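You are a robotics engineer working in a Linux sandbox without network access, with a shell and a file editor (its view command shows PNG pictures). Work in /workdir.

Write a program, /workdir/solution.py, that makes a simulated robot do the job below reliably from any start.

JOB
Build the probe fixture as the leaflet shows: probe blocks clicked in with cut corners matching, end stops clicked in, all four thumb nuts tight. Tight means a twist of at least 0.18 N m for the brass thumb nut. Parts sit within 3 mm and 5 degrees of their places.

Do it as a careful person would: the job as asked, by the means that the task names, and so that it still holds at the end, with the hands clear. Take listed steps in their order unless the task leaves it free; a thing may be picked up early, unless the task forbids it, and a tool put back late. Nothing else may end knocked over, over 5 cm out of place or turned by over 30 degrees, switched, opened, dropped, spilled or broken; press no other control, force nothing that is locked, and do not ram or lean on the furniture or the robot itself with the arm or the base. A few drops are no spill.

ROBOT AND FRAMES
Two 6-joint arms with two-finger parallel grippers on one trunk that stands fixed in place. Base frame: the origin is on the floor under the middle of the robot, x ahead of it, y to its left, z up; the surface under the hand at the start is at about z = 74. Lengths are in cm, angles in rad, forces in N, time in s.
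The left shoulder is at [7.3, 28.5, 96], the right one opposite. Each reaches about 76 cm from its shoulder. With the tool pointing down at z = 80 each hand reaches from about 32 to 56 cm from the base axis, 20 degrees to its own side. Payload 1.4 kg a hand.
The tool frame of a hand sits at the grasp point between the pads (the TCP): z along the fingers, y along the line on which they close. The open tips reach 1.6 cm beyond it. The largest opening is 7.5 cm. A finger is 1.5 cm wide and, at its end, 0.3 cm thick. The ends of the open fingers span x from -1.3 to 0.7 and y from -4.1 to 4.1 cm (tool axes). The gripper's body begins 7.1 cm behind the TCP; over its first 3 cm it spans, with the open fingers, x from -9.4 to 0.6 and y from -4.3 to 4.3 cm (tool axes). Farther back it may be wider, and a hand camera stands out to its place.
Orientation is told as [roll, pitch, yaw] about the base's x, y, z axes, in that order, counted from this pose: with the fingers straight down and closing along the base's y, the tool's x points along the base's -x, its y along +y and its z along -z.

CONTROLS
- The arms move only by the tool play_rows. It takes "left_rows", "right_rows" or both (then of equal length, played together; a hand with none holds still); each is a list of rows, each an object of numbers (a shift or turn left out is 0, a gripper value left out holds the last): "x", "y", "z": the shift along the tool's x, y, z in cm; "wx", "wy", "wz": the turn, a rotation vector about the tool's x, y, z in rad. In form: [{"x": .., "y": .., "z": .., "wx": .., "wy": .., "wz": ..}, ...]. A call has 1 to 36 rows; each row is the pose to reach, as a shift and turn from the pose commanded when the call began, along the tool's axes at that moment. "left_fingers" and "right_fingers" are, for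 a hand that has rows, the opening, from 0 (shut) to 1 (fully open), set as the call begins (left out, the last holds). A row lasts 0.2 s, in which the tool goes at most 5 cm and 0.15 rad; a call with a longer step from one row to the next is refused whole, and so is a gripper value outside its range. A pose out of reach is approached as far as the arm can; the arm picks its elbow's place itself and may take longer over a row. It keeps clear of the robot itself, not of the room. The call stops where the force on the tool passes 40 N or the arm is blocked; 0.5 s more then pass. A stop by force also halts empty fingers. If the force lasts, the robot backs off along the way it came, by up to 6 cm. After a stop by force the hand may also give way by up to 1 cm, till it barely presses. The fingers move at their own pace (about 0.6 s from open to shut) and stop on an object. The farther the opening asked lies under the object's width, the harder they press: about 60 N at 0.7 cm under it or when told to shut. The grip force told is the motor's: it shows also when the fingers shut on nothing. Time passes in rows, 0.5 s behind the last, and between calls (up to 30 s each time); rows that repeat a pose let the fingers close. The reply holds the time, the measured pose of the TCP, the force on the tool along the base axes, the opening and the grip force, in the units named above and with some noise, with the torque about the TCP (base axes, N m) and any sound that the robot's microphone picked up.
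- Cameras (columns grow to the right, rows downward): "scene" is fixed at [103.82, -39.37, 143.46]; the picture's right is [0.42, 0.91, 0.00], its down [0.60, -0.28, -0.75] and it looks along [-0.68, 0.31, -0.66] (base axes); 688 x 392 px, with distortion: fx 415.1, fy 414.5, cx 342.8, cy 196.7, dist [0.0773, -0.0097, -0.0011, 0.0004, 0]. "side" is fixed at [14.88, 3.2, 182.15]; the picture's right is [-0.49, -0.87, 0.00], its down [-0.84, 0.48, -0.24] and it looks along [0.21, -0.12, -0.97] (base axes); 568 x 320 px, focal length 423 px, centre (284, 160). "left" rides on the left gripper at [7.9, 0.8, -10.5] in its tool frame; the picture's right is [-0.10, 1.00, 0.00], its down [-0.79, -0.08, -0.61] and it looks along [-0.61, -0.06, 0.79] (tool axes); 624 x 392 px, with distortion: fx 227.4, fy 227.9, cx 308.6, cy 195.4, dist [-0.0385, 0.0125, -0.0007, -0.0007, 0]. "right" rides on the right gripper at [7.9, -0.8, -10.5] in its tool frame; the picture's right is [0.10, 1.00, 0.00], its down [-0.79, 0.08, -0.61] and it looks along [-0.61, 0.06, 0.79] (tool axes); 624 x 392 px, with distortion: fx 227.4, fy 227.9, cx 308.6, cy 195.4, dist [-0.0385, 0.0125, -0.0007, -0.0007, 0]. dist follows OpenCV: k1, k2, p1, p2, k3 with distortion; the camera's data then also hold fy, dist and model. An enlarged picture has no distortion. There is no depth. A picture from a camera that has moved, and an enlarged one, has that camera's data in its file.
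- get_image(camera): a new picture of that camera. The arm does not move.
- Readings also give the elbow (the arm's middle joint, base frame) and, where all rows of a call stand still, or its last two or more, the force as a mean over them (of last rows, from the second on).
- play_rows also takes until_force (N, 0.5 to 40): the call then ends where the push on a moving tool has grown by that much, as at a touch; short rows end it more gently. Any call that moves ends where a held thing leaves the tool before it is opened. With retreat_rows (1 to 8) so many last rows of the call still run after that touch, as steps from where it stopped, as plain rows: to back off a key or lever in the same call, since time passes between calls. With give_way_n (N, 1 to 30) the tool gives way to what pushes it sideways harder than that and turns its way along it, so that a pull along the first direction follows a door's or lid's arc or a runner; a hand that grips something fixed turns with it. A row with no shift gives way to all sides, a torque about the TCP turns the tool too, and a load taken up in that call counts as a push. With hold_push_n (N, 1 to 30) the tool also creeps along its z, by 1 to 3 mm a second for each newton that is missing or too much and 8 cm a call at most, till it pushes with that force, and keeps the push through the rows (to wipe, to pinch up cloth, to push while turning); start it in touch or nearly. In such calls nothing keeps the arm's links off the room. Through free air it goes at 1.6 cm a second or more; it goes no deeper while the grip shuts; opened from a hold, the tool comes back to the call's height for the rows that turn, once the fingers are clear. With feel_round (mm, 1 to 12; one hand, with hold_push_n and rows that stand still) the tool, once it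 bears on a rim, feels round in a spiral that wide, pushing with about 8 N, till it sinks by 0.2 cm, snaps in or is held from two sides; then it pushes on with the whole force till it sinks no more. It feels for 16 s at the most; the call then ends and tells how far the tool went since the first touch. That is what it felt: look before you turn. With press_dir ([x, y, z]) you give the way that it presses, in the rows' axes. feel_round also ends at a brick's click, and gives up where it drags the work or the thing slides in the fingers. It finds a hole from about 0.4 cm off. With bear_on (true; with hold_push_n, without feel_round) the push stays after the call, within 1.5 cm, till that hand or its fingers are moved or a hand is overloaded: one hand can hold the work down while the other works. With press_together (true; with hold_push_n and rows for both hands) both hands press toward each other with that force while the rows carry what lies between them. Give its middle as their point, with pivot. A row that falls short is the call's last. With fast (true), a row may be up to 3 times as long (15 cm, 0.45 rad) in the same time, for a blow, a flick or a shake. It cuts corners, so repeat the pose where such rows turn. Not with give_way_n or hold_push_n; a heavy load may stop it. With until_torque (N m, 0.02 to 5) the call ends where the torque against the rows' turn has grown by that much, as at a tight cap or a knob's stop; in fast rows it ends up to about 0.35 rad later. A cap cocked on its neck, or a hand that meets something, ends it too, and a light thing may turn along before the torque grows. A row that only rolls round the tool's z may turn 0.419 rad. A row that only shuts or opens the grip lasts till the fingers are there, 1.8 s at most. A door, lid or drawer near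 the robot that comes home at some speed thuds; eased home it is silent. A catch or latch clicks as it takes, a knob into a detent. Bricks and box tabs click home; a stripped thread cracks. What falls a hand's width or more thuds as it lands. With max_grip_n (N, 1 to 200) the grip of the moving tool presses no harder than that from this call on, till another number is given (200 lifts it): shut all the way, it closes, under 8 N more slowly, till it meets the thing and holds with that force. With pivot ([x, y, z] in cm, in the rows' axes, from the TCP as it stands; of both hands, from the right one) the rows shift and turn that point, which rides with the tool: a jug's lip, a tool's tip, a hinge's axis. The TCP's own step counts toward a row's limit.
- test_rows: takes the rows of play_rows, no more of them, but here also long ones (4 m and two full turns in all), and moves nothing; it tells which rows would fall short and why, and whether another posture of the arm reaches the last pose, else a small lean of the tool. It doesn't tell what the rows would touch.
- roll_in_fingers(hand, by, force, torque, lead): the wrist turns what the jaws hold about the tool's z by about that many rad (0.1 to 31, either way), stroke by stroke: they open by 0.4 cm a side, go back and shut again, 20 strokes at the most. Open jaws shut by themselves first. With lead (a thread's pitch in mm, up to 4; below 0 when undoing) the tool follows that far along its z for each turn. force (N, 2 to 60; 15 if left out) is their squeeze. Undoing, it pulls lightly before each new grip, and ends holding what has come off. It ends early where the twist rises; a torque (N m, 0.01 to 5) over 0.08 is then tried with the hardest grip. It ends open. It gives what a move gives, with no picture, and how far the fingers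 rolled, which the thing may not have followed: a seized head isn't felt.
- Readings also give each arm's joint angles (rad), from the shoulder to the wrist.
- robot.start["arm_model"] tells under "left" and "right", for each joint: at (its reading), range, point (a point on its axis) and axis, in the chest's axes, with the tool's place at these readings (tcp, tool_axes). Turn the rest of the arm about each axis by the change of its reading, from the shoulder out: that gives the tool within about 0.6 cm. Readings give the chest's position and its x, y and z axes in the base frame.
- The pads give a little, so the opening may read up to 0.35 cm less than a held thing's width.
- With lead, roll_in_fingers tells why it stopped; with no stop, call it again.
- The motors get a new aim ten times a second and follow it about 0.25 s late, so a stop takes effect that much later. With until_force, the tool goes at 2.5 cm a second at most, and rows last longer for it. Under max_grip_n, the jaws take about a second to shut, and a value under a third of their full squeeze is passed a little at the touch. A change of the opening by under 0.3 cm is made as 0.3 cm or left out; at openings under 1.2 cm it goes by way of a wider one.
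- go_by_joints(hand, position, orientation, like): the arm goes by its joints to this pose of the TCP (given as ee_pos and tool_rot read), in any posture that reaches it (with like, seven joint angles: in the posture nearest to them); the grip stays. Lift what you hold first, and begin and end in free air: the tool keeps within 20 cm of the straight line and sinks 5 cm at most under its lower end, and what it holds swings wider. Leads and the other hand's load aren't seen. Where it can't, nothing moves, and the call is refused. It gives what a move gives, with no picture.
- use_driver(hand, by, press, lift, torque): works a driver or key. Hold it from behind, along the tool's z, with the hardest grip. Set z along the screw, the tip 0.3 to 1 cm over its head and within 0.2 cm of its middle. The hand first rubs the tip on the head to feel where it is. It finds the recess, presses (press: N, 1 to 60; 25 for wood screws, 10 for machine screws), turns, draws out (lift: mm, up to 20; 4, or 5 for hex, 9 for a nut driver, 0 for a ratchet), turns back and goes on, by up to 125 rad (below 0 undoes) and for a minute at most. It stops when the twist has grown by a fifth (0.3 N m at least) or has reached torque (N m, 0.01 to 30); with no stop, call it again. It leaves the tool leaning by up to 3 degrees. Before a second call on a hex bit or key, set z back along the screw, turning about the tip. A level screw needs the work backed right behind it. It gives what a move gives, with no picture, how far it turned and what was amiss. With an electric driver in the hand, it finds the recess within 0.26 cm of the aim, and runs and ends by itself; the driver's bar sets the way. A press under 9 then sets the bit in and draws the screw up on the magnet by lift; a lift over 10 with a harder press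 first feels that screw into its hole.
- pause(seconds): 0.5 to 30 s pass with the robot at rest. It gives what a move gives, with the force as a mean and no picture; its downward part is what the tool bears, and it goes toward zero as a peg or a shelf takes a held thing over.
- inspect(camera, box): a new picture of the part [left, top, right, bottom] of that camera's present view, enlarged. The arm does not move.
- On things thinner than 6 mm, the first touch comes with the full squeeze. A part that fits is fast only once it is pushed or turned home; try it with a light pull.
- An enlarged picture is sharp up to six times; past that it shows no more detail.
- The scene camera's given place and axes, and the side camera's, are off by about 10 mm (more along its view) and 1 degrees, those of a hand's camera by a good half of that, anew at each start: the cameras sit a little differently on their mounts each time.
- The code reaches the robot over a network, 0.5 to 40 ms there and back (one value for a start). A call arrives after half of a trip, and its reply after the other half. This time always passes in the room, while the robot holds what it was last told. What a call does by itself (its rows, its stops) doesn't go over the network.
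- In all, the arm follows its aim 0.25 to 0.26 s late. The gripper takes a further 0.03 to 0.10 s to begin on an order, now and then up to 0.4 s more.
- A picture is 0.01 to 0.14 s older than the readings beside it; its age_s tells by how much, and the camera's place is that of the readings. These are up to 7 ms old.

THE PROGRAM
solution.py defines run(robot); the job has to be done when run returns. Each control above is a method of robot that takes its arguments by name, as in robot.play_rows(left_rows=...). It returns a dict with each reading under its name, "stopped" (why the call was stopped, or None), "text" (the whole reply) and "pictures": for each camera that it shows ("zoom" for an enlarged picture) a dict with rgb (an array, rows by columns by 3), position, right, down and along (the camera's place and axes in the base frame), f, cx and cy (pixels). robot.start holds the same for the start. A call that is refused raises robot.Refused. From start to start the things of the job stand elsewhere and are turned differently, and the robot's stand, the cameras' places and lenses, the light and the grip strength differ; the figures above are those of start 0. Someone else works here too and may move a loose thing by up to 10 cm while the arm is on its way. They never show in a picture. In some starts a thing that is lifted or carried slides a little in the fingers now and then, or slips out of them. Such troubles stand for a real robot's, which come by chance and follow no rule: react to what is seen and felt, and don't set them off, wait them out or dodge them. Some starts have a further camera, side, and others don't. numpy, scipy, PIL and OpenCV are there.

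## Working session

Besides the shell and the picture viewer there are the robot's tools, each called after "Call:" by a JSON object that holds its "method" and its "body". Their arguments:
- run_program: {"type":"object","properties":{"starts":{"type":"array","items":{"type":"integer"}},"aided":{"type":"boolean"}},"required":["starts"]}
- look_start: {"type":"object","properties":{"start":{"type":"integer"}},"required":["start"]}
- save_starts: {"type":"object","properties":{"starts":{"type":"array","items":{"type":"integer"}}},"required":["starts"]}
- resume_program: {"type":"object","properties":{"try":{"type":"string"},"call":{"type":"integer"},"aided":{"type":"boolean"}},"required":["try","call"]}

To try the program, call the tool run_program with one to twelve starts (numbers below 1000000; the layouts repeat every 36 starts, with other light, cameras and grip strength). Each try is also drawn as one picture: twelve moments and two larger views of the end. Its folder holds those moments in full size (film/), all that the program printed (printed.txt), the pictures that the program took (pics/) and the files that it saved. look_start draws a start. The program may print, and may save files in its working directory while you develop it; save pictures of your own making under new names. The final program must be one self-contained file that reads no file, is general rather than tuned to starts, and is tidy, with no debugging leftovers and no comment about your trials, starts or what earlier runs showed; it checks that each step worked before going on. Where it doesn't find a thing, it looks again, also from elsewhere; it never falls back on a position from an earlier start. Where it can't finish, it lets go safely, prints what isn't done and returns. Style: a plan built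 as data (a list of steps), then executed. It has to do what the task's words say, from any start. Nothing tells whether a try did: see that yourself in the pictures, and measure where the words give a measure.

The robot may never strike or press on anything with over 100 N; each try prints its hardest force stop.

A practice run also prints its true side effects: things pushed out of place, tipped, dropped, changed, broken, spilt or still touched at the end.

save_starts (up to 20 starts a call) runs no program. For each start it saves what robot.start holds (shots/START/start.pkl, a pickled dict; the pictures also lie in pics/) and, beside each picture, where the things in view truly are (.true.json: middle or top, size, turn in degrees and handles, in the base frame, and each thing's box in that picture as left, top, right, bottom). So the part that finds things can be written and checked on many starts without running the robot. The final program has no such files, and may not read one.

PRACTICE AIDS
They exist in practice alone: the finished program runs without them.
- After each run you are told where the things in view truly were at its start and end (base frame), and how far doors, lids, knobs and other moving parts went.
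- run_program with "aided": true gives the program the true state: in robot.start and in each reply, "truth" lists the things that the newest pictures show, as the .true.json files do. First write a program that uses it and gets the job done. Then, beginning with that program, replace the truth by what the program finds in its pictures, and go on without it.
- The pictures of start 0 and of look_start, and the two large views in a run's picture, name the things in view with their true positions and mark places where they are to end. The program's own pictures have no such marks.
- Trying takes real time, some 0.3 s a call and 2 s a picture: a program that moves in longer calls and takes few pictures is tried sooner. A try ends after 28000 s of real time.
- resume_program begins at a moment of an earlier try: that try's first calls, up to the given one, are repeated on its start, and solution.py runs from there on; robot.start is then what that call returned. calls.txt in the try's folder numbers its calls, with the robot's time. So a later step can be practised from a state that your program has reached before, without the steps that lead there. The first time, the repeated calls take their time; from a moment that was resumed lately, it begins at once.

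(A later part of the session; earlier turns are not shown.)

```bash
cd /workdir && cat src/e_room.py src/f_board.py src/h_cell.py
```

```text
# ---------------------------------------------------------------- the workplace and free moves

@dataclass(eq=False)
class Thing:
    """Something in the workplace: convex solids in its own frame, and that frame's pose."""
    name: str
    solids: list
    T: np.ndarray = None
    solid: bool = True      # False for a zone that is merely kept clear of
    marks: list = ()        # shapes, with their channels and contour options, by which a camera finds its own place

    def placed(self):
        return [apply(self.T, solid) for solid in self.solids]

    def distance(self, points):
        """From points to the boxes (or, for round solids, cylinders) around the solids."""
        local, least = apply(inv(self.T), points), np.inf
        for solid in self.solids:
            low, high = solid.min(0), solid.max(0)
            half, p = (high - low) / 2, np.abs(local - (low + high) / 2)
            if len(solid) > 24:
                p = np.stack([norm(p[..., :2]) - half[0], p[..., 2] - half[2]], -1)
            else:
                p = p - half
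            least = np.minimum(least, norm(np.maximum(p, 0)) + np.minimum(p.max(-1), 0))
        return least


def clearance(things, tools, width, load=None, cap=2.5, table=True):
    """Least gap between the things and the gripper (with a load's points) at each of the tool poses."""
    points, radii = gripper_points(width)
    if load is not None:
        points, radii = np.r_[points, load], np.r_[radii, np.zeros(len(load))]
    world = apply(tools.reshape(-1, 4, 4), points)
    bottoms = world[..., 2] - radii
    gaps = np.minimum(bottoms, cap) if table else np.full(bottoms.shape, cap)
    low, high = (world - radii[:, None]).min(1) - cap, (world + radii[:, None]).max(1) + cap
    for thing in things:
        corners = np.concatenate(thing.placed())
        a, b = corners.min(0), corners.max(0)
        rows, columns = np.nonzero(((low < b) & (high > a)).all(1)[:, None] & (bottoms < b[2] + cap))
        near = ((np.abs(world[rows, columns, :2] - (a + b)[:2] / 2) - (b - a)[:2] / 2).max(-1) < cap + radii[columns])
        rows, columns = rows[near], columns[near]
        gaps[rows, columns] = np.minimum(gaps[rows, columns], thing.distance(world[rows, columns]) - radii[columns])
    return gaps.min(1).reshape(tools.shape[:-2])


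def raised(arm, T, rise):
    """A posture above the pose T, drawn toward the shoulder as far as the reach asks for."""
    inward = unit((arm.model.mount[:3, 3] - T[:3, 3]) * [1, 1, 0])
    q = arm.joints(np.array([shift(*(UP * rise + inward * rise * k)) @ T for k in (0, 0.3, 0.6, 1, 1.5, -0.4)]))
    return q[np.argmax(arm.slack(q) > 0.02)]


def route(arm, things, T, width, load=None, start=None):
    """Postures of a free way to the pose T, from where the arm is or from the pose `start`."""
    start = arm.tool if start is None else start
    first, last = arm.joints(start), arm.joints(T)
    ends = np.maximum(clearance(things, np.array([start, T]), width, load), 0)
    best = (-0.25, None)
    for up, down in ((0, 0), (3, 0), (0, 3), (3, 3), (7, 2), (2, 7), (7, 7), (12, 4), (4, 12), (12, 12), (18, 18)):
        way = [first] + [raised(arm, P, rise) for P, rise in ((start, up), (T, down)) if rise] + [last]
        if (arm.slack(np.array(way[1:])) < 0).any():
            continue
        counts = [int(np.abs(b - a).max() / 0.035) + 3 for a, b in zip(way, way[1:])]
        tools = arm.model.tool(np.concatenate([np.linspace(a, b, n) for a, b, n in zip(way, way[1:], counts)]))
        tools = arm.correction @ tools
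        steps = inv(tools[:-1]) @ tools[1:]
        gone = np.r_[0, np.cumsum(norm(steps[:, :3, 3]) + 5 * norm(rotvec(steps[:, :3, :3])))]
        need = np.minimum(np.minimum(ends[0] + 0.12 * gone, ends[1] + 0.12 * (gone[-1] - gone)), 2.0)
        spare = (clearance(things, tools, width, load) - need).min()
        if spare > -0.05:
            return way[1:]
        best = max(best, (spare, way[1:]), key=lambda option: option[0])
    if best[1] is None:
        raise Trouble("no free way found")
    return best[1]


def tool_turn(yaw, pitch=0.0, roll=0.0):
    """The tool's axes; with a pitch above 0 the fingers point away from the camera's side."""
    return rot_z(yaw) @ rot_y(-np.asarray(pitch)) @ rot_x(roll) @ TOOL_DOWN


def viewpoints(arm, things, target, near, far, rng, margin=2.5, band=(-0.5, -0.17), lean=0.4):
    """Free tool poses, and their postures, from which the camera sees the target in this band of its picture."""
    n = 1500
    heading = math.atan2(*(target - arm.model.mount[:3, 3])[1::-1])
    R = tool_turn(heading + rng.uniform(-2, 2, n), rng.normal(0.1, lean, n), rng.normal(0, 0.3, n))
    rays = unit(np.c_[rng.uniform(-0.6, 0.6, n), rng.uniform(*band, n), np.ones(n)])
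    seen_at = apply(arm.model.eye, rays * rng.uniform(near, far, (n, 1)))
    T = pose(R, target - (R @ seen_at[..., None])[..., 0])
    q = arm.joints(T)
    keep = np.flatnonzero((arm.slack(q) > 0.12) & (T[:, 2, 3] > margin + 1))[:200]
    keep = keep[clearance(things, T[keep], MAX_OPENING, None, margin + 0.1) > margin]
    return T[keep], q[keep]


# ---------------------------------------------------------------- finding the board, calibrating the arms

def top_view(pic, channel, z, xs, ys):
    """A picture's channel laid onto a level grid, and where on the grid the picture shows anything."""
    grid = np.stack(np.meshgrid(xs, ys, [z], indexing="ij"), -1)[:, :, 0]
    uv = pic.project(grid)
    seen = pic.inside(uv) & (pic.depth(grid) > 4) & (sample(pic.hidden, uv) == 0)
    return sample(pic.channel(channel), uv), seen


def spot(pics, channel, z, pattern, middle, span, yaws=(0.0,)):
    """The pose near a middle at which a pattern of weighted rectangles best matches the pictures' top views."""
    cell, rim = 0.4, 60
    xs, ys = (m + cell * np.arange(-int(s / cell) - rim, int(s / cell) + rim + 1) for m, s in zip(middle, span))
    total = np.zeros((len(xs), len(ys)), np.float32)
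    for pic in pics:
        value, seen = top_view(pic, channel, z, xs, ys)
        if seen.sum() > 200:
            total += np.clip(value - np.median(value[seen]), -0.6, 1.2) * seen
    grid = np.stack(np.meshgrid(*[cell * np.arange(-rim, rim + 1)] * 2, [0], indexing="ij"), -1)[:, :, 0]
    results = []
    for yaw in yaws:
        local, kernel = grid @ rot_z(yaw), np.zeros(grid.shape[:2], np.float32)
        for size_x, size_y, x, weight in pattern:
            kernel[(np.abs(local[..., 0] - x) < size_x / 2) & (np.abs(local[..., 1]) < size_y / 2)] = weight
        _, score, _, (j, i) = cv2.minMaxLoc(cv2.matchTemplate(total, kernel, cv2.TM_CCORR))
        results.append((score, pose(rot_z(yaw), (xs[i + rim], ys[j + rim], 0))))
    return max(results, key=lambda result: result[0])[1]


BOARD_PATTERN = [(21, 28, 0, -1), (16, 23, 0, 1)]
TRAY_PATTERN = [(26, 26, 0, -1), (22.6, 22.6, 0, 1), (16, 16, 0, 0.2)]
PLATE_PATTERN = [(18, 25, 0, 0.5), (14.6, 21.4, 0, -0.7), (2.6, 7.8, -3.3, 0), (2.6, 7.8, 3.3, 0), (1.6, 7, 0, 4)]
LEAFLET_PATTERN = [(7, 47, 0.5, 0.4), (3, 42, 2, -1), (0.9, 42, 0, 2)]


BASE_MARKS = ([(BOARD, "board", {})]
              + [(ring(0.66, BOARD_TOP + 0.04, at), "light", dict(step=2.5, max_reach=3, least=0.1)) for at in DOTS])
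TRAY_MARKS = [(TRAY[0], "dark", dict(least=0.25))]


def visible_marks(pic, marked, things, grow):
    """Contours of some things' marks (in the board's frame), without the bits that any of the things hide."""
    contours = []
    for owner in marked:
        for solid, channel, options in owner.marks:
            contour = outline(pic, np.eye(4), apply(owner.T, solid), channel, **options)
            contours.append((owner, contour.only(pic.inside(pic.project(contour.points), -40) & (pic.depth(contour.points) > 3))))
    points = np.concatenate([contour.points for _, contour in contours])
    owners = np.concatenate([np.full(len(contour.points), id(owner)) for owner, contour in contours])
    hidden = np.zeros(len(points), bool)
    for thing in (thing for thing in things if thing.solid):
        eye, local = apply(inv(thing.T), pic.T[:3, 3]), apply(inv(thing.T), points)
        for solid, placed in zip(thing.solids, thing.placed()):
            hull = Hull.of(solid)
            ask = (points[:, 2] < placed[:, 2].max() - 0.1) & ~hidden
            ask &= (owners != id(thing)) | ((local @ hull.planes[:, :3].T + hull.planes[:, 3]).max(1) > grow + 0.05)
            hidden[ask] = hull.hides(eye, local[ask], grow)
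    ends = np.cumsum([len(contour.points) for _, contour in contours])
    return [contour.only(~part) for (_, contour), part in zip(contours, np.split(hidden, ends))]


def fit_marks(pics, marked, things, prior, blur, start=np.eye(4)):
    """The motion, by about `blur` cm, that puts some things' marks where the pictures show them."""
    contours = {id(pic.rgb): visible_marks(pic, marked, things, min(blur + 0.1, 0.45)) for pic in pics}
    middles = [unit(marked[0].T[:3, 3] - pic.T[:3, 3]) for pic in pics]
    scale = np.mean([pic.f * max(-way[2], 0.6) / max(pic.T[2, 3], 9.0) for pic, way in zip(pics, middles)])
    widest = np.clip((3 * min(blur, 0.7) + 0.25) * scale, 5, 40)
    return fit_pose(pics, lambda pic, T: contours[id(pic.rgb)], start, prior, [*np.geomspace(widest, 2.5, 5), 2, 2],
                    centre=np.eye(4))


def locate(arm, q, pic, marked, things, learn=True):
    """Corrects the pose of a picture taken at the posture q by the marks that it shows, if it shows enough."""
    doubt = arm.model.doubt(q)
    blur = math.sqrt(np.trace(doubt[:3, :3]) + 100 * np.trace(doubt[3:, 3:]))
    start = spot([pic], "board", BOARD_TOP, BOARD_PATTERN, (0, 0), (8, 8), np.arange(-12, 13, 3) * DEG) if blur > 2 else np.eye(4)
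    fit = fit_marks([pic], marked, things, np.linalg.inv(9 * doubt), blur, start)
    log("marks", arm.name, round(blur, 2), round(fit.matched, 2), fit.count, (six(fit.T) * [10, 10, 10, 57, 57, 57]).round(1))
    if fit.matched < 0.55 or fit.count < 50:
        return None
    pic.T = inv(fit.T) @ pic.T
    if learn:
        arm.model.add_sight(q, pic.T, fit.information)
    return fit


def refit_flat(thing, pics, things, blur):
    """Corrects the place and yaw of a thing that lies flat.  Returns how well its marks were found."""
    middle = twists(shift(*thing.T[:3, 3]))
    spread = middle @ np.diag(np.square([1, 1, 0.02, 0.001, 0.001, 0.1])) @ middle.T
    fit = fit_marks(pics, [thing], things, np.linalg.inv(spread), blur)
    log("flat", thing.name, round(fit.matched, 2), fit.count, six(fit.T @ thing.T) * [1, 1, 1, 57, 57, 57])
    if fit.matched > 0.4:
        thing.T = fit.T @ thing.T
    return fit.matched


def sight_fingers(arm):
    """Fits the fingers' ends in a new picture, which tells the arm how its camera is mounted."""
    rims = [((FINGER_RIM + [0, arm.width / 2, 0]) * [1, side, 1])[::-side] for side in (-1, 1)]

    def contours(pic, T):
        return [chain(pic, T, rim[:-1], rim[1:], "dark", 3.0, least=0.25) for rim in rims]

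    pic = arm.look(apply(arm.tool, np.concatenate(rims)), 12 if arm.model.fingers else 25)
    pic.T, pic.hidden = np.eye(4), 0 * pic.hidden
    spread = [0.6, 0.6, 0.9, DEG, DEG, DEG]
    widest = pic.f * (0.012 if arm.model.fingers else 0.075)
    fit = fit_pose([pic], contours, inv(arm.model.eye), spread, [*np.geomspace(widest, 2.5, 6), 2, 2])
    log("fingers", arm.name, arm.width, round(fit.matched, 2), fit.count, (six(arm.model.eye @ fit.T) * [10, 10, 10, 57, 57, 57]).round(1))
    if fit.matched > 0.5 and fit.count > 30:
        arm.model.add_fingers(fit)
        return True
    return False


def calibrate(arm, things, rng, count):
    """Looks at the board from postures that tell the most about the arm, till it has so many sights."""
    model = arm.model
    typical = np.diag(np.square([0.1, 0.1, 0.1, 0.25 * DEG, 0.25 * DEG, 0.15 * DEG]))
    for _ in range(2 * count):
        if len(model.sights) >= count:
            return
        early = len(model.sights) < 2
        tools, q = viewpoints(arm, things, BOARD_TOP * UP, 28 if early else 21, 38, rng, 6.0 if early else 3.0)
        cameras = tools @ model.eye
        corners = apply(inv(cameras), BOARD)
        slopes = corners[..., :2] / np.maximum(corners[..., 2:], 1.0)
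        shown = ((np.abs(slopes[..., 0]) < 1.3) & (slopes[..., 1] > -0.82) & (slopes[..., 1] < 0.1)).mean(-1)
        steep = unit(cameras[:, :3, 3])[:, 2]
        J = model.camera_slopes(q)[1]
        gain = np.linalg.slogdet(J @ model.covariance @ np.swapaxes(J, 1, 2) + typical)[1] - np.linalg.slogdet(typical)[1]
        worth = (1 if early else gain) / (2 + np.abs(q - arm.q).max(-1)) * shown ** 2 * (steep > (0.8 if early else 0.55))
        arm.follow(route(arm, things, tools[np.argmax(worth)], arm.width))
        locate(arm, arm.q, arm.look(BOARD, 10 if len(model.sights) > 3 else 200), [t for t in things if t.name == "base"], things)
    raise Trouble("the board could not be seen well enough")


# ---------------------------------------------------------------- the cell: both arms and all that is known

CLUTTER = 3.3   # the height of loose parts
TABLE = np.stack(np.meshgrid(np.arange(-23, 28, 2.0), np.arange(-63, 50, 2.0), [1.0]), -1).reshape(-1, 3)
TILE = np.array([0.6, 0.37])    # half the size of a survey picture, in focal lengths


class Cell:
    def __init__(self, robot):
        self.rng = np.random.default_rng(0)
        pics = [Picture(straightened(data), camera_pose(data)) for data in robot.start["pictures"].values()]
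        board = spot(pics, "board", TABLE_HEIGHT + BOARD_TOP, BOARD_PATTERN, (48, 4), (18, 18), np.array([-10, 0, 10]) * DEG)
        from_base = inv(shift(z=TABLE_HEIGHT) @ board)
        self.arms = [Arm(robot, name, from_base) for name in ("right", "left")]
        self.out = set(self.arms)
        self.base = Thing("base", BASE, np.eye(4), marks=BASE_MARKS)
        self.leaflet = Thing("leaflet", [box(8, 50, 0, 31, (4, 0))], pose(rot_y(LEAFLET_LEAN), (13.5, 1, 0)), False)
        self.clutter = Thing("clutter", [box(60, 130, 0, CLUTTER)], np.eye(4), False)
        self.things = [self.base, self.leaflet, Thing("robot", [box(26, 84, 84, 93)], from_base, False),
                       Thing("surroundings", [box(20, 140, 0, 16, (40, 0)), box(90, 10, 0, 80, (0, -72))], np.eye(4), False)]
        self.tray = self.plate = None
        self.seen = np.zeros(len(TABLE))

    @property
    def parts(self):
        return [thing for thing in self.things if isinstance(thing, Part)]

    @property
    def marked(self):
        return [thing for thing in self.things if thing.marks]

    def go(self, arm, T, opening=None, load=None, speed=1.0):
        """Takes an arm over the loose parts to a pose, with the other arm out of its way."""
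        for other in self.out - {arm}:
            self.park(other)
        self.out.add(arm)
        things = [thing for thing in self.things if thing is not arm.held] + [self.clutter]
        way = route(arm, things, T, round(max(arm.width, opening or 0), 1), load)
        stopped = arm.follow(way, speed, opening=opening)
        if stopped:
            raise Trouble(f"the {arm.name} arm was stopped on its way")

    def park(self, arm):
        T = arm.model.mount @ pose(tool_turn(-arm.side * 0.45), (27, -arm.side * 12, 100 - arm.root[2, 3]))
        arm.correction = np.eye(4)
        arm.follow(route(arm, self.things + [self.clutter], T, MAX_OPENING), opening=MAX_OPENING)
        self.out.discard(arm)

    def calibrate(self, arm):
        """Lets an arm learn its camera's place from its fingers, and its joints' errors from the board."""
        for other in self.out - {arm}:
            self.park(other)
        self.out.add(arm)
        calibrate(arm, self.things + [self.clutter], self.rng, 8)
        for turn in (0.0, 0.5, -0.5, 1.0):
            self.go(arm, arm.model.mount @ pose(tool_turn(turn), (36, -arm.side * 8, 86 - arm.root[2, 3])))
            for opening in (MAX_OPENING, 2.4):
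                arm.grip(opening, 2)
                sight_fingers(arm)
            arm.grip(MAX_OPENING)
            if len(arm.model.fingers) >= 2:
                return
        raise Trouble(f"the {arm.name} fingers could not be seen")

    def in_view(self, cameras, aims):
        """Which places of the table pictures around these aims would show from these camera poses."""
        c, aims = apply(inv(cameras), TABLE), (inv(cameras) @ np.r_[aims, 1])[..., None, :3]
        xy = c[..., :2] / np.maximum(c[..., 2:], 1.0)
        middle = np.maximum(aims[..., :2] / aims[..., 2:], [-9, TILE[1] - 0.84])
        way = cameras[..., None, :3, 3] - TABLE
        shown = (np.abs(xy - middle) < TILE * 0.92).all(-1) & (xy[..., 1] < -0.13) & (unit(way)[..., 2] > 0.62) & (norm(way) < 44)
        hull, back = Hull.of(self.leaflet.solids[0]), inv(self.leaflet.T)
        for k in np.ndindex(cameras.shape[:-2]) if self.leaflet.solid else ():
            shown[k][shown[k]] = ~hull.hides(apply(back, cameras[k][:3, 3]), apply(back, TABLE[shown[k]]), 1.0)
        return shown

    def scan(self, wanted):
        """Moves a camera to where it sees the most of the table's places, by their weights.  Returns a wide and a near view."""
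        options = []
        for aim in TABLE[self.rng.choice(len(TABLE), 8, p=wanted ** 2 / (wanted ** 2).sum())]:
            for arm in (arm for arm in self.arms if aim[1] * arm.side < 12):
                tools, q = viewpoints(arm, self.things + [self.clutter], aim, 27, 36, self.rng, band=(-0.55, -0.4))
                if len(tools):
                    worth = self.in_view(tools[:60] @ arm.model.eye, aim) @ wanted / (5 + np.abs(q[:60] - arm.q).max(-1) + 2 * (arm not in self.out))
                    options.append((worth.max(), arm, aim, tools[worth.argmax()]))
        if not options:
            raise Trouble("no place to look from")
        _, arm, aim, T = max(options, key=lambda option: option[0])
        arm.correction = np.eye(4)
        self.go(arm, T, MAX_OPENING)
        self.seen += self.in_view(arm.camera, aim)
        c = apply(inv(arm.camera), aim)
        return arm, arm.q, arm.look(), arm.look(apply(arm.camera, 30 * box(*2 * TILE, 1, 1, c[:2] / c[2])), 0)
```

```bash
cd /workdir && cat src/g_parts.py src/i_grasps.py
```

```text
# ---------------------------------------------------------------- the loose parts and how they lie

@dataclass(eq=False)
class Kind:
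    """A kind of part.  Its frame has the origin under its middle and z up, as it is to be fitted."""
    name: str
    solids: list
    colours: list           # for each solid: its channel, or None if it doesn't show as a surface
    rounding: float         # radius of the main solid's edges
    lookalikes: list        # turns about the main solid's middle that leave it looking the same
    symmetries: list        # turns about the main solid's middle that give the same part
    closings: tuple         # the tool's yaws, in the part's frame, at which the fingers can take it
    main: int = 1
    bore: float = 0.0       # radius of a hole along z

    @property
    def colour(self):
        return self.colours[self.main]

    @property
    def middle(self):
        return (self.solids[self.main].min(0) + self.solids[self.main].max(0)) / 2

    @property
    def corners(self):
        return np.concatenate(self.solids)

    @property
    def round(self):
        return len(self.symmetries) > 2

    def copies(self, T):
        """All poses in which the part is just as it is at T."""
        return T @ np.array([about(self.middle, R) for R in self.symmetries])

    def attitudes(self):
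        """Orientations, spread over all there are, in which the coloured solids look different."""
        shown = np.concatenate([s for s, c in zip(self.solids, self.colours) if c == self.colour]) - self.middle
        ways = sorted((w for w in itertools.product((0, 1, -1), repeat=3) if any(w)), key=lambda w: np.abs(w).sum())
        probes = unit(np.array(ways) + [0.3, 0.1, 0.2])
        turns, shapes = [], np.zeros((1, len(probes)))
        for way, yaw in itertools.product(ways, np.arange(24) * 15 * DEG):
            R = rot_z(yaw) @ turn_between(np.add(way, [1e-6, 0, 0]), UP)
            shape = (shown @ R.T @ probes.T).max(0)
            if np.abs(shapes - shape).max(1).min() > 0.12:
                turns.append(R)
                shapes = np.r_[shapes, shape[None]]
        return np.array(turns)


HALF_TURNS = [np.eye(3), rot_z(math.pi), rot_x(math.pi), rot_y(math.pi)]
ALL_ROUND = list(rot_z(np.arange(24) * 15 * DEG))
BLOCKS = [Kind(colour + " probe block", BLOCK, ["black", colour, None], 0.08, HALF_TURNS, HALF_TURNS[:1],
               (0, 90, 180, 270)) for colour in ("green", "blue", "yellow", "red")]
SPRINGS = Kind("spring", SPRING, ["wire"], 0.0, [np.eye(3)], ALL_ROUND + [rot_y(math.pi) @ R for R in ALL_ROUND], (0,), 0)
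NUTS = Kind("thumb nut", NUT, ["brass", "brass"], 0.12, [np.eye(3), rot_x(math.pi)], ALL_ROUND, (0,), bore=0.42)
STOPS = Kind("end stop", STOP, ["orange", "orange"], 0.08, [rot_x(k * math.pi / 2) for k in range(4)], HALF_TURNS[:2], (0, 90))


@dataclass(eq=False)
class Part(Thing):
    kind: Kind = None
    keyed: bool = False     # whether a block's cut corners have been seen
    done: bool = False

    @property
    def middle(self):
        return apply(self.T, self.kind.middle)


def shrunk(solid, by):
    """A box or cylinder with its faces moved inward."""
    middle, half = (solid.min(0) + solid.max(0)) / 2, np.ptp(solid, axis=0) / 2
    return middle + (solid - middle) * (half - by) / half


def covered(pic, T, points, things):
    """Which of the points (in the frame T) the things hide from the picture's camera."""
    hidden = np.zeros(len(points), bool)
    sight = np.linspace(T[:3, 3], pic.T[:3, 3], 16)
    for thing in things:
        eye, local, line = (apply(inv(thing.T), p) for p in (pic.T[:3, 3], apply(T, points), sight))
        for solid in thing.solids:
            if norm(np.maximum(np.maximum(solid.min(0) - line, line - solid.max(0)), 0)).min() < 3.2:
                hidden |= Hull.of(solid).hides(eye, local)
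    return hidden


def part_contours(kind, things=()):
    """A function that gives the visible edges of a part of this kind, in the frame of its middle."""
    solids = [solid - kind.middle for solid in kind.solids]
    shown = [(solid, colour) for solid, colour in zip(solids, kind.colours) if colour]

    def contours(pic, T):
        eye, found = apply(inv(T), pic.T[:3, 3]), []
        for solid, colour in shown:
            rounding = kind.rounding if solid is solids[kind.main] else 0.0
            rim = outline(pic, T, shrunk(solid, rounding), colour.replace("black", "dark"), 4.0, rounding=rounding,
                          glossy=colour != "wire")
            edges = [rim]
            sharp = Hull.of(solid).edges[(Hull.of(solid).sides @ np.r_[eye, 1] > 0.2 * norm(eye)).all(1)]
            if len(sharp) and colour == kind.colour != "wire":
                edges.append(chain(pic, T, sharp[:, 0], sharp[:, 1], None, 6.0, max_reach=3))
            for edge in edges:
                drop = covered(pic, T, edge.points, things)
                for other, other_colour in shown:
                    if other is not solid:
                        beyond = 6 * unit(edge.points - eye) * (other_colour == colour and edge is rim)
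                        drop |= Hull.of(other).hides(eye, edge.points + beyond)
                found.append(edge.only(~drop))
        for z in (-kind.middle[2], kind.corners[:, 2].max() - kind.middle[2]):
            if kind.bore and (eye[2] - z) * np.sign(z) > 0.3 * norm(eye):
                found.append(outline(pic, T, ring(kind.bore, z - 0.05 * np.sign(z)), "dark", 3.0, max_reach=8))
        return found

    return contours


def agreement(kind, pics, T, things=(), colours=None):
    """For each picture: the area (cm^2) that shows the colours that the part at T would, and the area in view."""
    sums = np.zeros((len(pics), 2))
    for k, pic in enumerate(pics):
        eye = apply(inv(T), pic.T[:3, 3])
        for solid, colour in zip(kind.solids, kind.colours):
            if colour and colour in (colours or [colour]):
                hull = Hull.of(solid)
                area = hull.normals @ unit(eye - kind.middle)
                points, area = hull.points[area > 0], area[area > 0]
                uv = pic.project(apply(T, points))
                seen = pic.inside(uv, 0) & (sample(pic.hidden, uv) == 0) & ~covered(pic, T, points, things)
                for other, other_colour in zip(kind.solids, kind.colours):
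                    if other is not solid and other_colour:
                        seen &= ~Hull.of(other).hides(eye, points)
                sums[k] += (area * seen) @ sample(pic.channel(colour), uv), area @ seen
    return sums


def meeting_point(pics, rays, guess):
    """The point nearest to the cameras' rays (with the guess as a weak prior), and how far they miss it."""
    across = [np.eye(3) - np.outer(ray, ray) for ray in unit(rays)]
    A = sum(across) + np.diag([1e-4, 1e-4, 0.02])
    point = guess + np.linalg.solve(A, sum(P @ (pic.T[:3, 3] - guess) for P, pic in zip(across, pics)))
    return point, max(norm(P @ (pic.T[:3, 3] - point)) for P, pic in zip(across, pics))


def rough_poses(kind, pics, guess, things):
    """Poses (of the middle) for a part near the guess, those first whose outlines cover its colour best."""
    shown = [s - kind.middle for s, c in zip(kind.solids, kind.colours) if c == kind.colour]
    others = [solid for thing in things if getattr(thing, "like", None) in (kind.colour, "any") for solid in thing.placed()]
    results, maps = [], []
    for pic in pics:
        value = (pic.channel(kind.colour) - 0.5) * (pic.hidden == 0)
        value = np.where(pic.paint(others) > 0, np.minimum(value, 0), value).astype(np.float32)
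        n = len(value) // 3
        small = Picture({"rgb": np.zeros((44, 44, 3), np.uint8), "f": pic.f / 3, "cx": 22, "cy": 22}, pic.T)
        maps.append((cv2.resize(value[:3 * n, :3 * n], (n, n), interpolation=cv2.INTER_AREA), small))
    for R in kind.attitudes:
        placed, rays, score = [guess + solid @ R.T for solid in shown], [], 0.0
        for pic, (value, small) in zip(pics, maps):
            match = cv2.matchTemplate(value, small.paint(placed).astype(np.float32), cv2.TM_CCORR)
            match = match * (3 / CLOSEUP_SCALE) ** 2
            away = (np.arange(len(match)) - (len(match) - 1) / 2) * 3 / CLOSEUP_SCALE
            _, best, _, (u, v) = cv2.minMaxLoc(match - 0.05 * (away ** 2 + away[:, None] ** 2))
            rays.append(pic.rays(pic.centre + away[[u, v]] * CLOSEUP_SCALE))
            score += best
        point, miss = meeting_point(pics, np.array(rays), guess)
        results.append((score - 2 * max(miss - 0.2, 0), pose(R, point)))
    return [T for _, T in sorted(results, key=lambda result: -result[0])]


def resting_side(T):
    """The axis of the frame T (with its sign) that points most nearly up, and the angle that it leans by."""
    k = np.argmax(np.abs(T[2, :3]))
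    return np.eye(3)[k] * np.sign(T[2, k]), math.acos(min(abs(T[2, k]), 1))


def levelled(T, up):
    """The pose T, tipped about its origin till its direction `up` is upright."""
    return pose(turn_between(T[:3, :3] @ up, UP) @ T[:3, :3], T[:3, 3])


def prior_of(T, across, upward, tilt, yaw):
    """Information, in the axes of T, for these deviations in the room's level and upright directions."""
    R = np.kron(np.eye(2), T[:3, :3])
    return R.T @ np.diag(1 / np.square([across, across, upward, tilt, tilt, yaw])) @ R


def resting_gap(kind, T, things):
    """How far the part at T floats over (above 0) or sinks into (below 0) the table and the things."""
    points = apply(T, np.concatenate([kind.corners] + [Hull.of(solid).points[::12] for solid in kind.solids]))
    return min([points[:, 2].min()] + [Thing("", t.solids[:1], t.T).distance(points).min() for t in things
                                       if t.name in ("tray", "base", "plate")])


def find_pose(kind, pics, guess, things):
    """The pose of a part near the guess, from close-ups; also how well it matches, and its area score."""
    to_middle, play = shift(*kind.middle), 0.12 * CLOSEUP_SCALE if len(pics) > 1 else 1e-3
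    contours = part_contours(kind, [thing for thing in things if thing.name in ("tray", "base")])

    def judged(T, level, reaches):
        prior = prior_of(T, 0.6, 0.6, 0.002 if level else 0.1, 0.1)
        fit = fit_pose(pics, contours, T, prior, reaches, play=play)
        area, seen = agreement(kind, fit.pics, fit.T @ inv(to_middle), things).sum(0)
        misfit = max(abs(resting_gap(kind, fit.T @ inv(to_middle), things)) - 0.3, 0)
        return area - 0.4 * seen + 6 * fit.matched - 3 * misfit + (0.7 if level else 0), level, fit

    starts, sides = [], []
    for T in rough_poses(kind, pics, guess, things):
        side, lean = resting_side(T)
        side = tuple(side) if lean < 0.01 else "leaning"
        if sides.count(side) < (3 if side == "leaning" else 1 + (len(sides) < 4)):
            sides.append(side)
            starts.append((T, side != "leaning"))
    results = sorted((judged(T, level, (10, 6, 3)) for T, level in starts), key=lambda result: -result[0])
    results += [judged(fit.T, False, (8, 5, 3)) for _, level, fit in results[:2]]
    results.sort(key=lambda result: -result[0])
    finalists = [next(r for r in results if r[1] == level) for level in (True, False)]
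    score, level, fit = max((judged(fit.T @ pose(R), level, (4, 2.5)) for _, level, fit in finalists
                             for R in kind.lookalikes), key=lambda result: result[0])
    T = fit.T @ inv(to_middle)
    area, seen = agreement(kind, fit.pics, T, things, [kind.colour]).sum(0)
    return T, fit, score, area / max(seen, 1e-3)


def track(kind, pic, T, things, prior, reach):
    """Refits a part's pose in one close-up, within `reach` of T.  Also tells how much of it shows its colour."""
    to_middle = shift(*kind.middle)
    value = ((pic.channel(kind.colour) - 0.5) * (pic.hidden == 0)).astype(np.float32)
    mask = pic.paint([apply(T, s) for s, colour in zip(kind.solids, kind.colours) if colour == kind.colour])
    n = int(reach * CLOSEUP_SCALE)
    match = cv2.matchTemplate(np.pad(value, n), mask.astype(np.float32), cv2.TM_CCORR) / CLOSEUP_SCALE ** 2
    away = np.arange(-n, n + 1) / CLOSEUP_SCALE
    u, v = cv2.minMaxLoc(match - 0.3 * (away ** 2 + away[:, None] ** 2))[3]
    start = shift(*pic.T[:3, :2] @ away[[u, v]]) @ T @ to_middle
    fit = fit_pose([pic], part_contours(kind, things), start, prior, (7, 5, 3, 2.5, 2.5), centre=T @ to_middle)
    T = fit.T @ inv(to_middle)
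    area, seen = agreement(kind, [pic], T, things, [kind.colour])[0]
    return T, fit, area / max(seen, 0.3)


# ---------------------------------------------------------------- planning grasps and regrasps

PAD = np.array([-0.05, 0.0, 0.95])  # the middle of a finger's end, in the tool's frame
PITCHES = np.arange(-180, 180, 7.5) * DEG
HOVER = 4.5
WIDE, NARROW = 1.8, 0.7             # how much wider than a part the fingers open


class Holds:
    """The ways to hold a kind of part, by class (closing and pitch) and by the pads' offset."""

    @staticmethod
    @functools.lru_cache(maxsize=None)
    def of(kind):
        return Holds(kind)

    def __init__(self, kind):
        half = np.ptp(kind.solids[kind.main], axis=0) / 2
        yaws, self.pitches = (a.ravel() for a in np.meshgrid(np.array(kind.closings) * DEG, PITCHES, indexing="ij"))
        R = tool_turn(yaws, self.pitches)
        self.widths = (2 * np.abs(R[:, :, 1]) @ half).round(2)
        offsets = np.array([(x, 0, z) for x in (0, -0.3, 0.3, -0.55, 0.55) for z in (0, -0.3, 0.2, 0.4, 0.6)])
        places = kind.middle + offsets @ np.swapaxes(rot_z(yaws), 1, 2) - (R @ PAD)[:, None]
        self.tools = pose(R[:, None], places)
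        grid = np.stack(np.meshgrid(np.linspace(-1, 1, 15) * (not kind.round), 0, np.linspace(-1, 1, 15)), -1).reshape(-1, 3)
        face = (grid @ np.swapaxes(rot_z(yaws), 1, 2) * half)[:, None]
        x, _, z = np.moveaxis(apply(inv(self.tools), face + kind.middle), -1, 0)
        touch = (ramp(z, 1.6, 1.3) * ramp(x, 0.68, 0.35) * ramp(x + 0.5 * (1.6 - z), -0.8, -0.45))[..., None] + 1e-6
        centre = (touch * face).sum(2) / touch.sum(2)
        extent = np.sqrt((touch * (face - centre[:, :, None]) ** 2).sum((2, 3)) / touch.sum((2, 3)))
        self.costs = 2.5 * norm(centre[..., :2]) + 12 * np.maximum(0.42 - extent, 0) + 0.3 * norm(offsets)
        self.costs[(extent < 0.14) | (touch.max((2, 3)) < 0.6)] = np.inf


def reach_costs(arm, tools):
    """What it costs to have the tool at these poses and above them; infinite if it is out of reach."""
    slack = np.minimum(*(arm.slack(arm.joints(shift(z=z) @ tools)) for z in (0, HOVER)))
    lean = np.arccos(np.clip(-tools[..., 2, 2], -1, 1))
    return np.where(slack > 0.045, 2.5 * ramp(slack, 0.25, 0.04) ** 2 + 1.5 * lean ** 2, np.inf)


def room_costs(things, tools, width):
    """What it costs that the fingers at these poses have little room to open; and how far they may open."""
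    shut, narrow, wide = (clearance(things, tools, width + more, cap=0.5) for more in (0, NARROW, WIDE))
    gaps = np.array([np.minimum(shut, narrow), np.minimum(shut, np.minimum(narrow, wide))])
    costs = np.where(gaps > -0.05, 5 * ramp(gaps, 0.45, -0.05) ** 2, np.inf) + [[0.8], [0]]
    return costs.min(0), width + np.where(costs[1] <= costs[0], WIDE, NARROW)


def hold_costs(arm, kind, poses, things):
    """For each hold, at the best of these poses of the part: its cost, that pose's index, the opening."""
    holds = Holds.of(kind)
    nominal = poses[:, None] @ holds.tools[:, 0]
    reach = reach_costs(arm, nominal)
    reach[np.abs(nominal[..., 2, 1]) > 0.6] = np.inf
    reach[np.isfinite(reach)] += np.where(clearance([], nominal[np.isfinite(reach)], 2.0) > -0.9, 0, np.inf)
    costs = reach[:, :, None] + np.where(np.isfinite(holds.costs), 0, np.inf)
    openings = np.zeros(costs.shape)
    for width in np.unique(holds.widths):
        i, j, k = np.nonzero(np.isfinite(costs) & (holds.widths == width)[:, None])
        for part in np.array_split(np.arange(len(i)), len(i) // 600 + 1) if len(i) else ():
            index = i[part], j[part], k[part]
            room, openings[index] = room_costs(things, poses[index[0]] @ holds.tools[index[1:]], width)
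            costs[index] += room
    best = costs.argmin(0)
    return costs.min(0), best, np.take_along_axis(openings, best[None], 0)[0]


def rested(kind, R, spot):
    """Poses of a part that is turned by R and touches the table, with its middle over the spots."""
    low = (kind.corners @ np.swapaxes(R, -1, -2))[..., 2].min(-1)
    return pose(R, np.asarray(spot) - (R @ kind.middle) * [1, 1, 0] - low[..., None] * UP)


@dataclass
class Move:
    """One pick and put.  `hold` is the tool's pose in the part's frame; without `rest` the part goes to its place."""
    cost: float
    arm: Arm
    start: np.ndarray
    hold: np.ndarray
    width: float
    opening: float
    rest: np.ndarray = None


def plan_move(arms, part, goals, things, spots, shun):
    """The first move of the cheapest way to get a part to one of the goal poses, resting it on the table if need be."""
    kind, holds = part.kind, Holds.of(part.kind)
    copies, others = kind.copies(part.T), [thing for thing in things if thing is not part]
    now, which, openings = (np.array(a) for a in zip(*[hold_costs(arm, kind, copies, others) for arm in arms]))
    now = now + holds.costs + np.array([shun(arm, copies[i] @ holds.tools) for arm, i in zip(arms, which)])
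    finish = np.array([hold_costs(arm, kind, goals, others)[0] for arm in arms]) + 1.5 * holds.pitches[:, None] ** 2

    def move(costs):
        index = np.unravel_index(np.argmin(costs), costs.shape)
        return Move(costs[index], arms[index[0]], copies[which[index]], holds.tools[index[1:]], holds.widths[index[1]],
                    openings[index]), index

    direct = move(now + finish)[0]
    if direct.cost < 7 or not len(spots):
        return direct

    # Rests on the table, by side, spot and yaw; `value` is the cost still to come from each.
    sides = [np.eye(3)] + [rot_y(k * math.pi / 2) for k in (1, -1) if kind is not SPRINGS] \
        + [rot_x(k * math.pi / 2) for k in (1, -1) if not kind.round]
    turns = np.array(ALL_ROUND) @ np.array(sides)[:, None]
    rests = rested(kind, turns[:, None], np.array(spots)[:, None]).reshape(len(sides), -1, 4, 4)
    lows = np.array([clearance([], T @ holds.tools, 2.0, cap=0.5) for T in rests[:, 0]])
    level = np.abs((rests[:, :1] @ holds.tools[:, 0])[..., 2, 1:2]) < 0.1
    table = np.where((lows > 0.05) & level, 5 * ramp(lows, 0.45, -0.05) ** 2, np.inf)
    reach = np.full((len(arms), len(sides), rests.shape[1], len(holds.tools)), np.inf)
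    for side, classes in enumerate(np.isfinite(table).any(-1)):
        for a, arm in enumerate(arms):
            reach[a, side][:, classes] = reach_costs(arm, rests[side][:, None] @ holds.tools[classes, 0])
    taking = reach.copy()
    if kind.round:
        taking[:, 0] = reach[:, 0].reshape(len(arms), len(spots), 24, -1).min(2).repeat(24, 1)
    most_tip = 1 if kind is SPRINGS else 3
    onward = finish
    for _ in range(3):
        value = (taking + (table + holds.costs + onward[:, None]).min(-1)[:, :, None]).min((0, 3)) + 3
        putting = (reach + value[:, :, None]).min(2)[..., None] + table
        tipped = np.array([np.roll(putting.reshape(*putting.shape[:2], -1, len(PITCHES), putting.shape[-1]), -tip, 3)
                           .reshape(putting.shape) + 0.45 * tip ** 2 for tip in range(-most_tip, most_tip + 1)])
        onward = np.minimum(finish, tipped.min((0, 2)))
    detour, (a, c, k) = move(now + tipped.min((0, 2)))
    if direct.cost <= detour.cost:
        return direct
    tip, side = np.unravel_index(np.argmin(tipped[:, a, :, c, k]), (len(tipped), len(sides)))
    c = c - c % len(PITCHES) + (c + tip - most_tip) % len(PITCHES)
    node = np.argmin(reach[a, side, :, c] + value[side])
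    R = rests[side, node, :3, :3] @ holds.tools[c, k, :3, :3] @ detour.hold[:3, :3].T
    return replace(detour, rest=rested(kind, R, spots[node // 24]))
```

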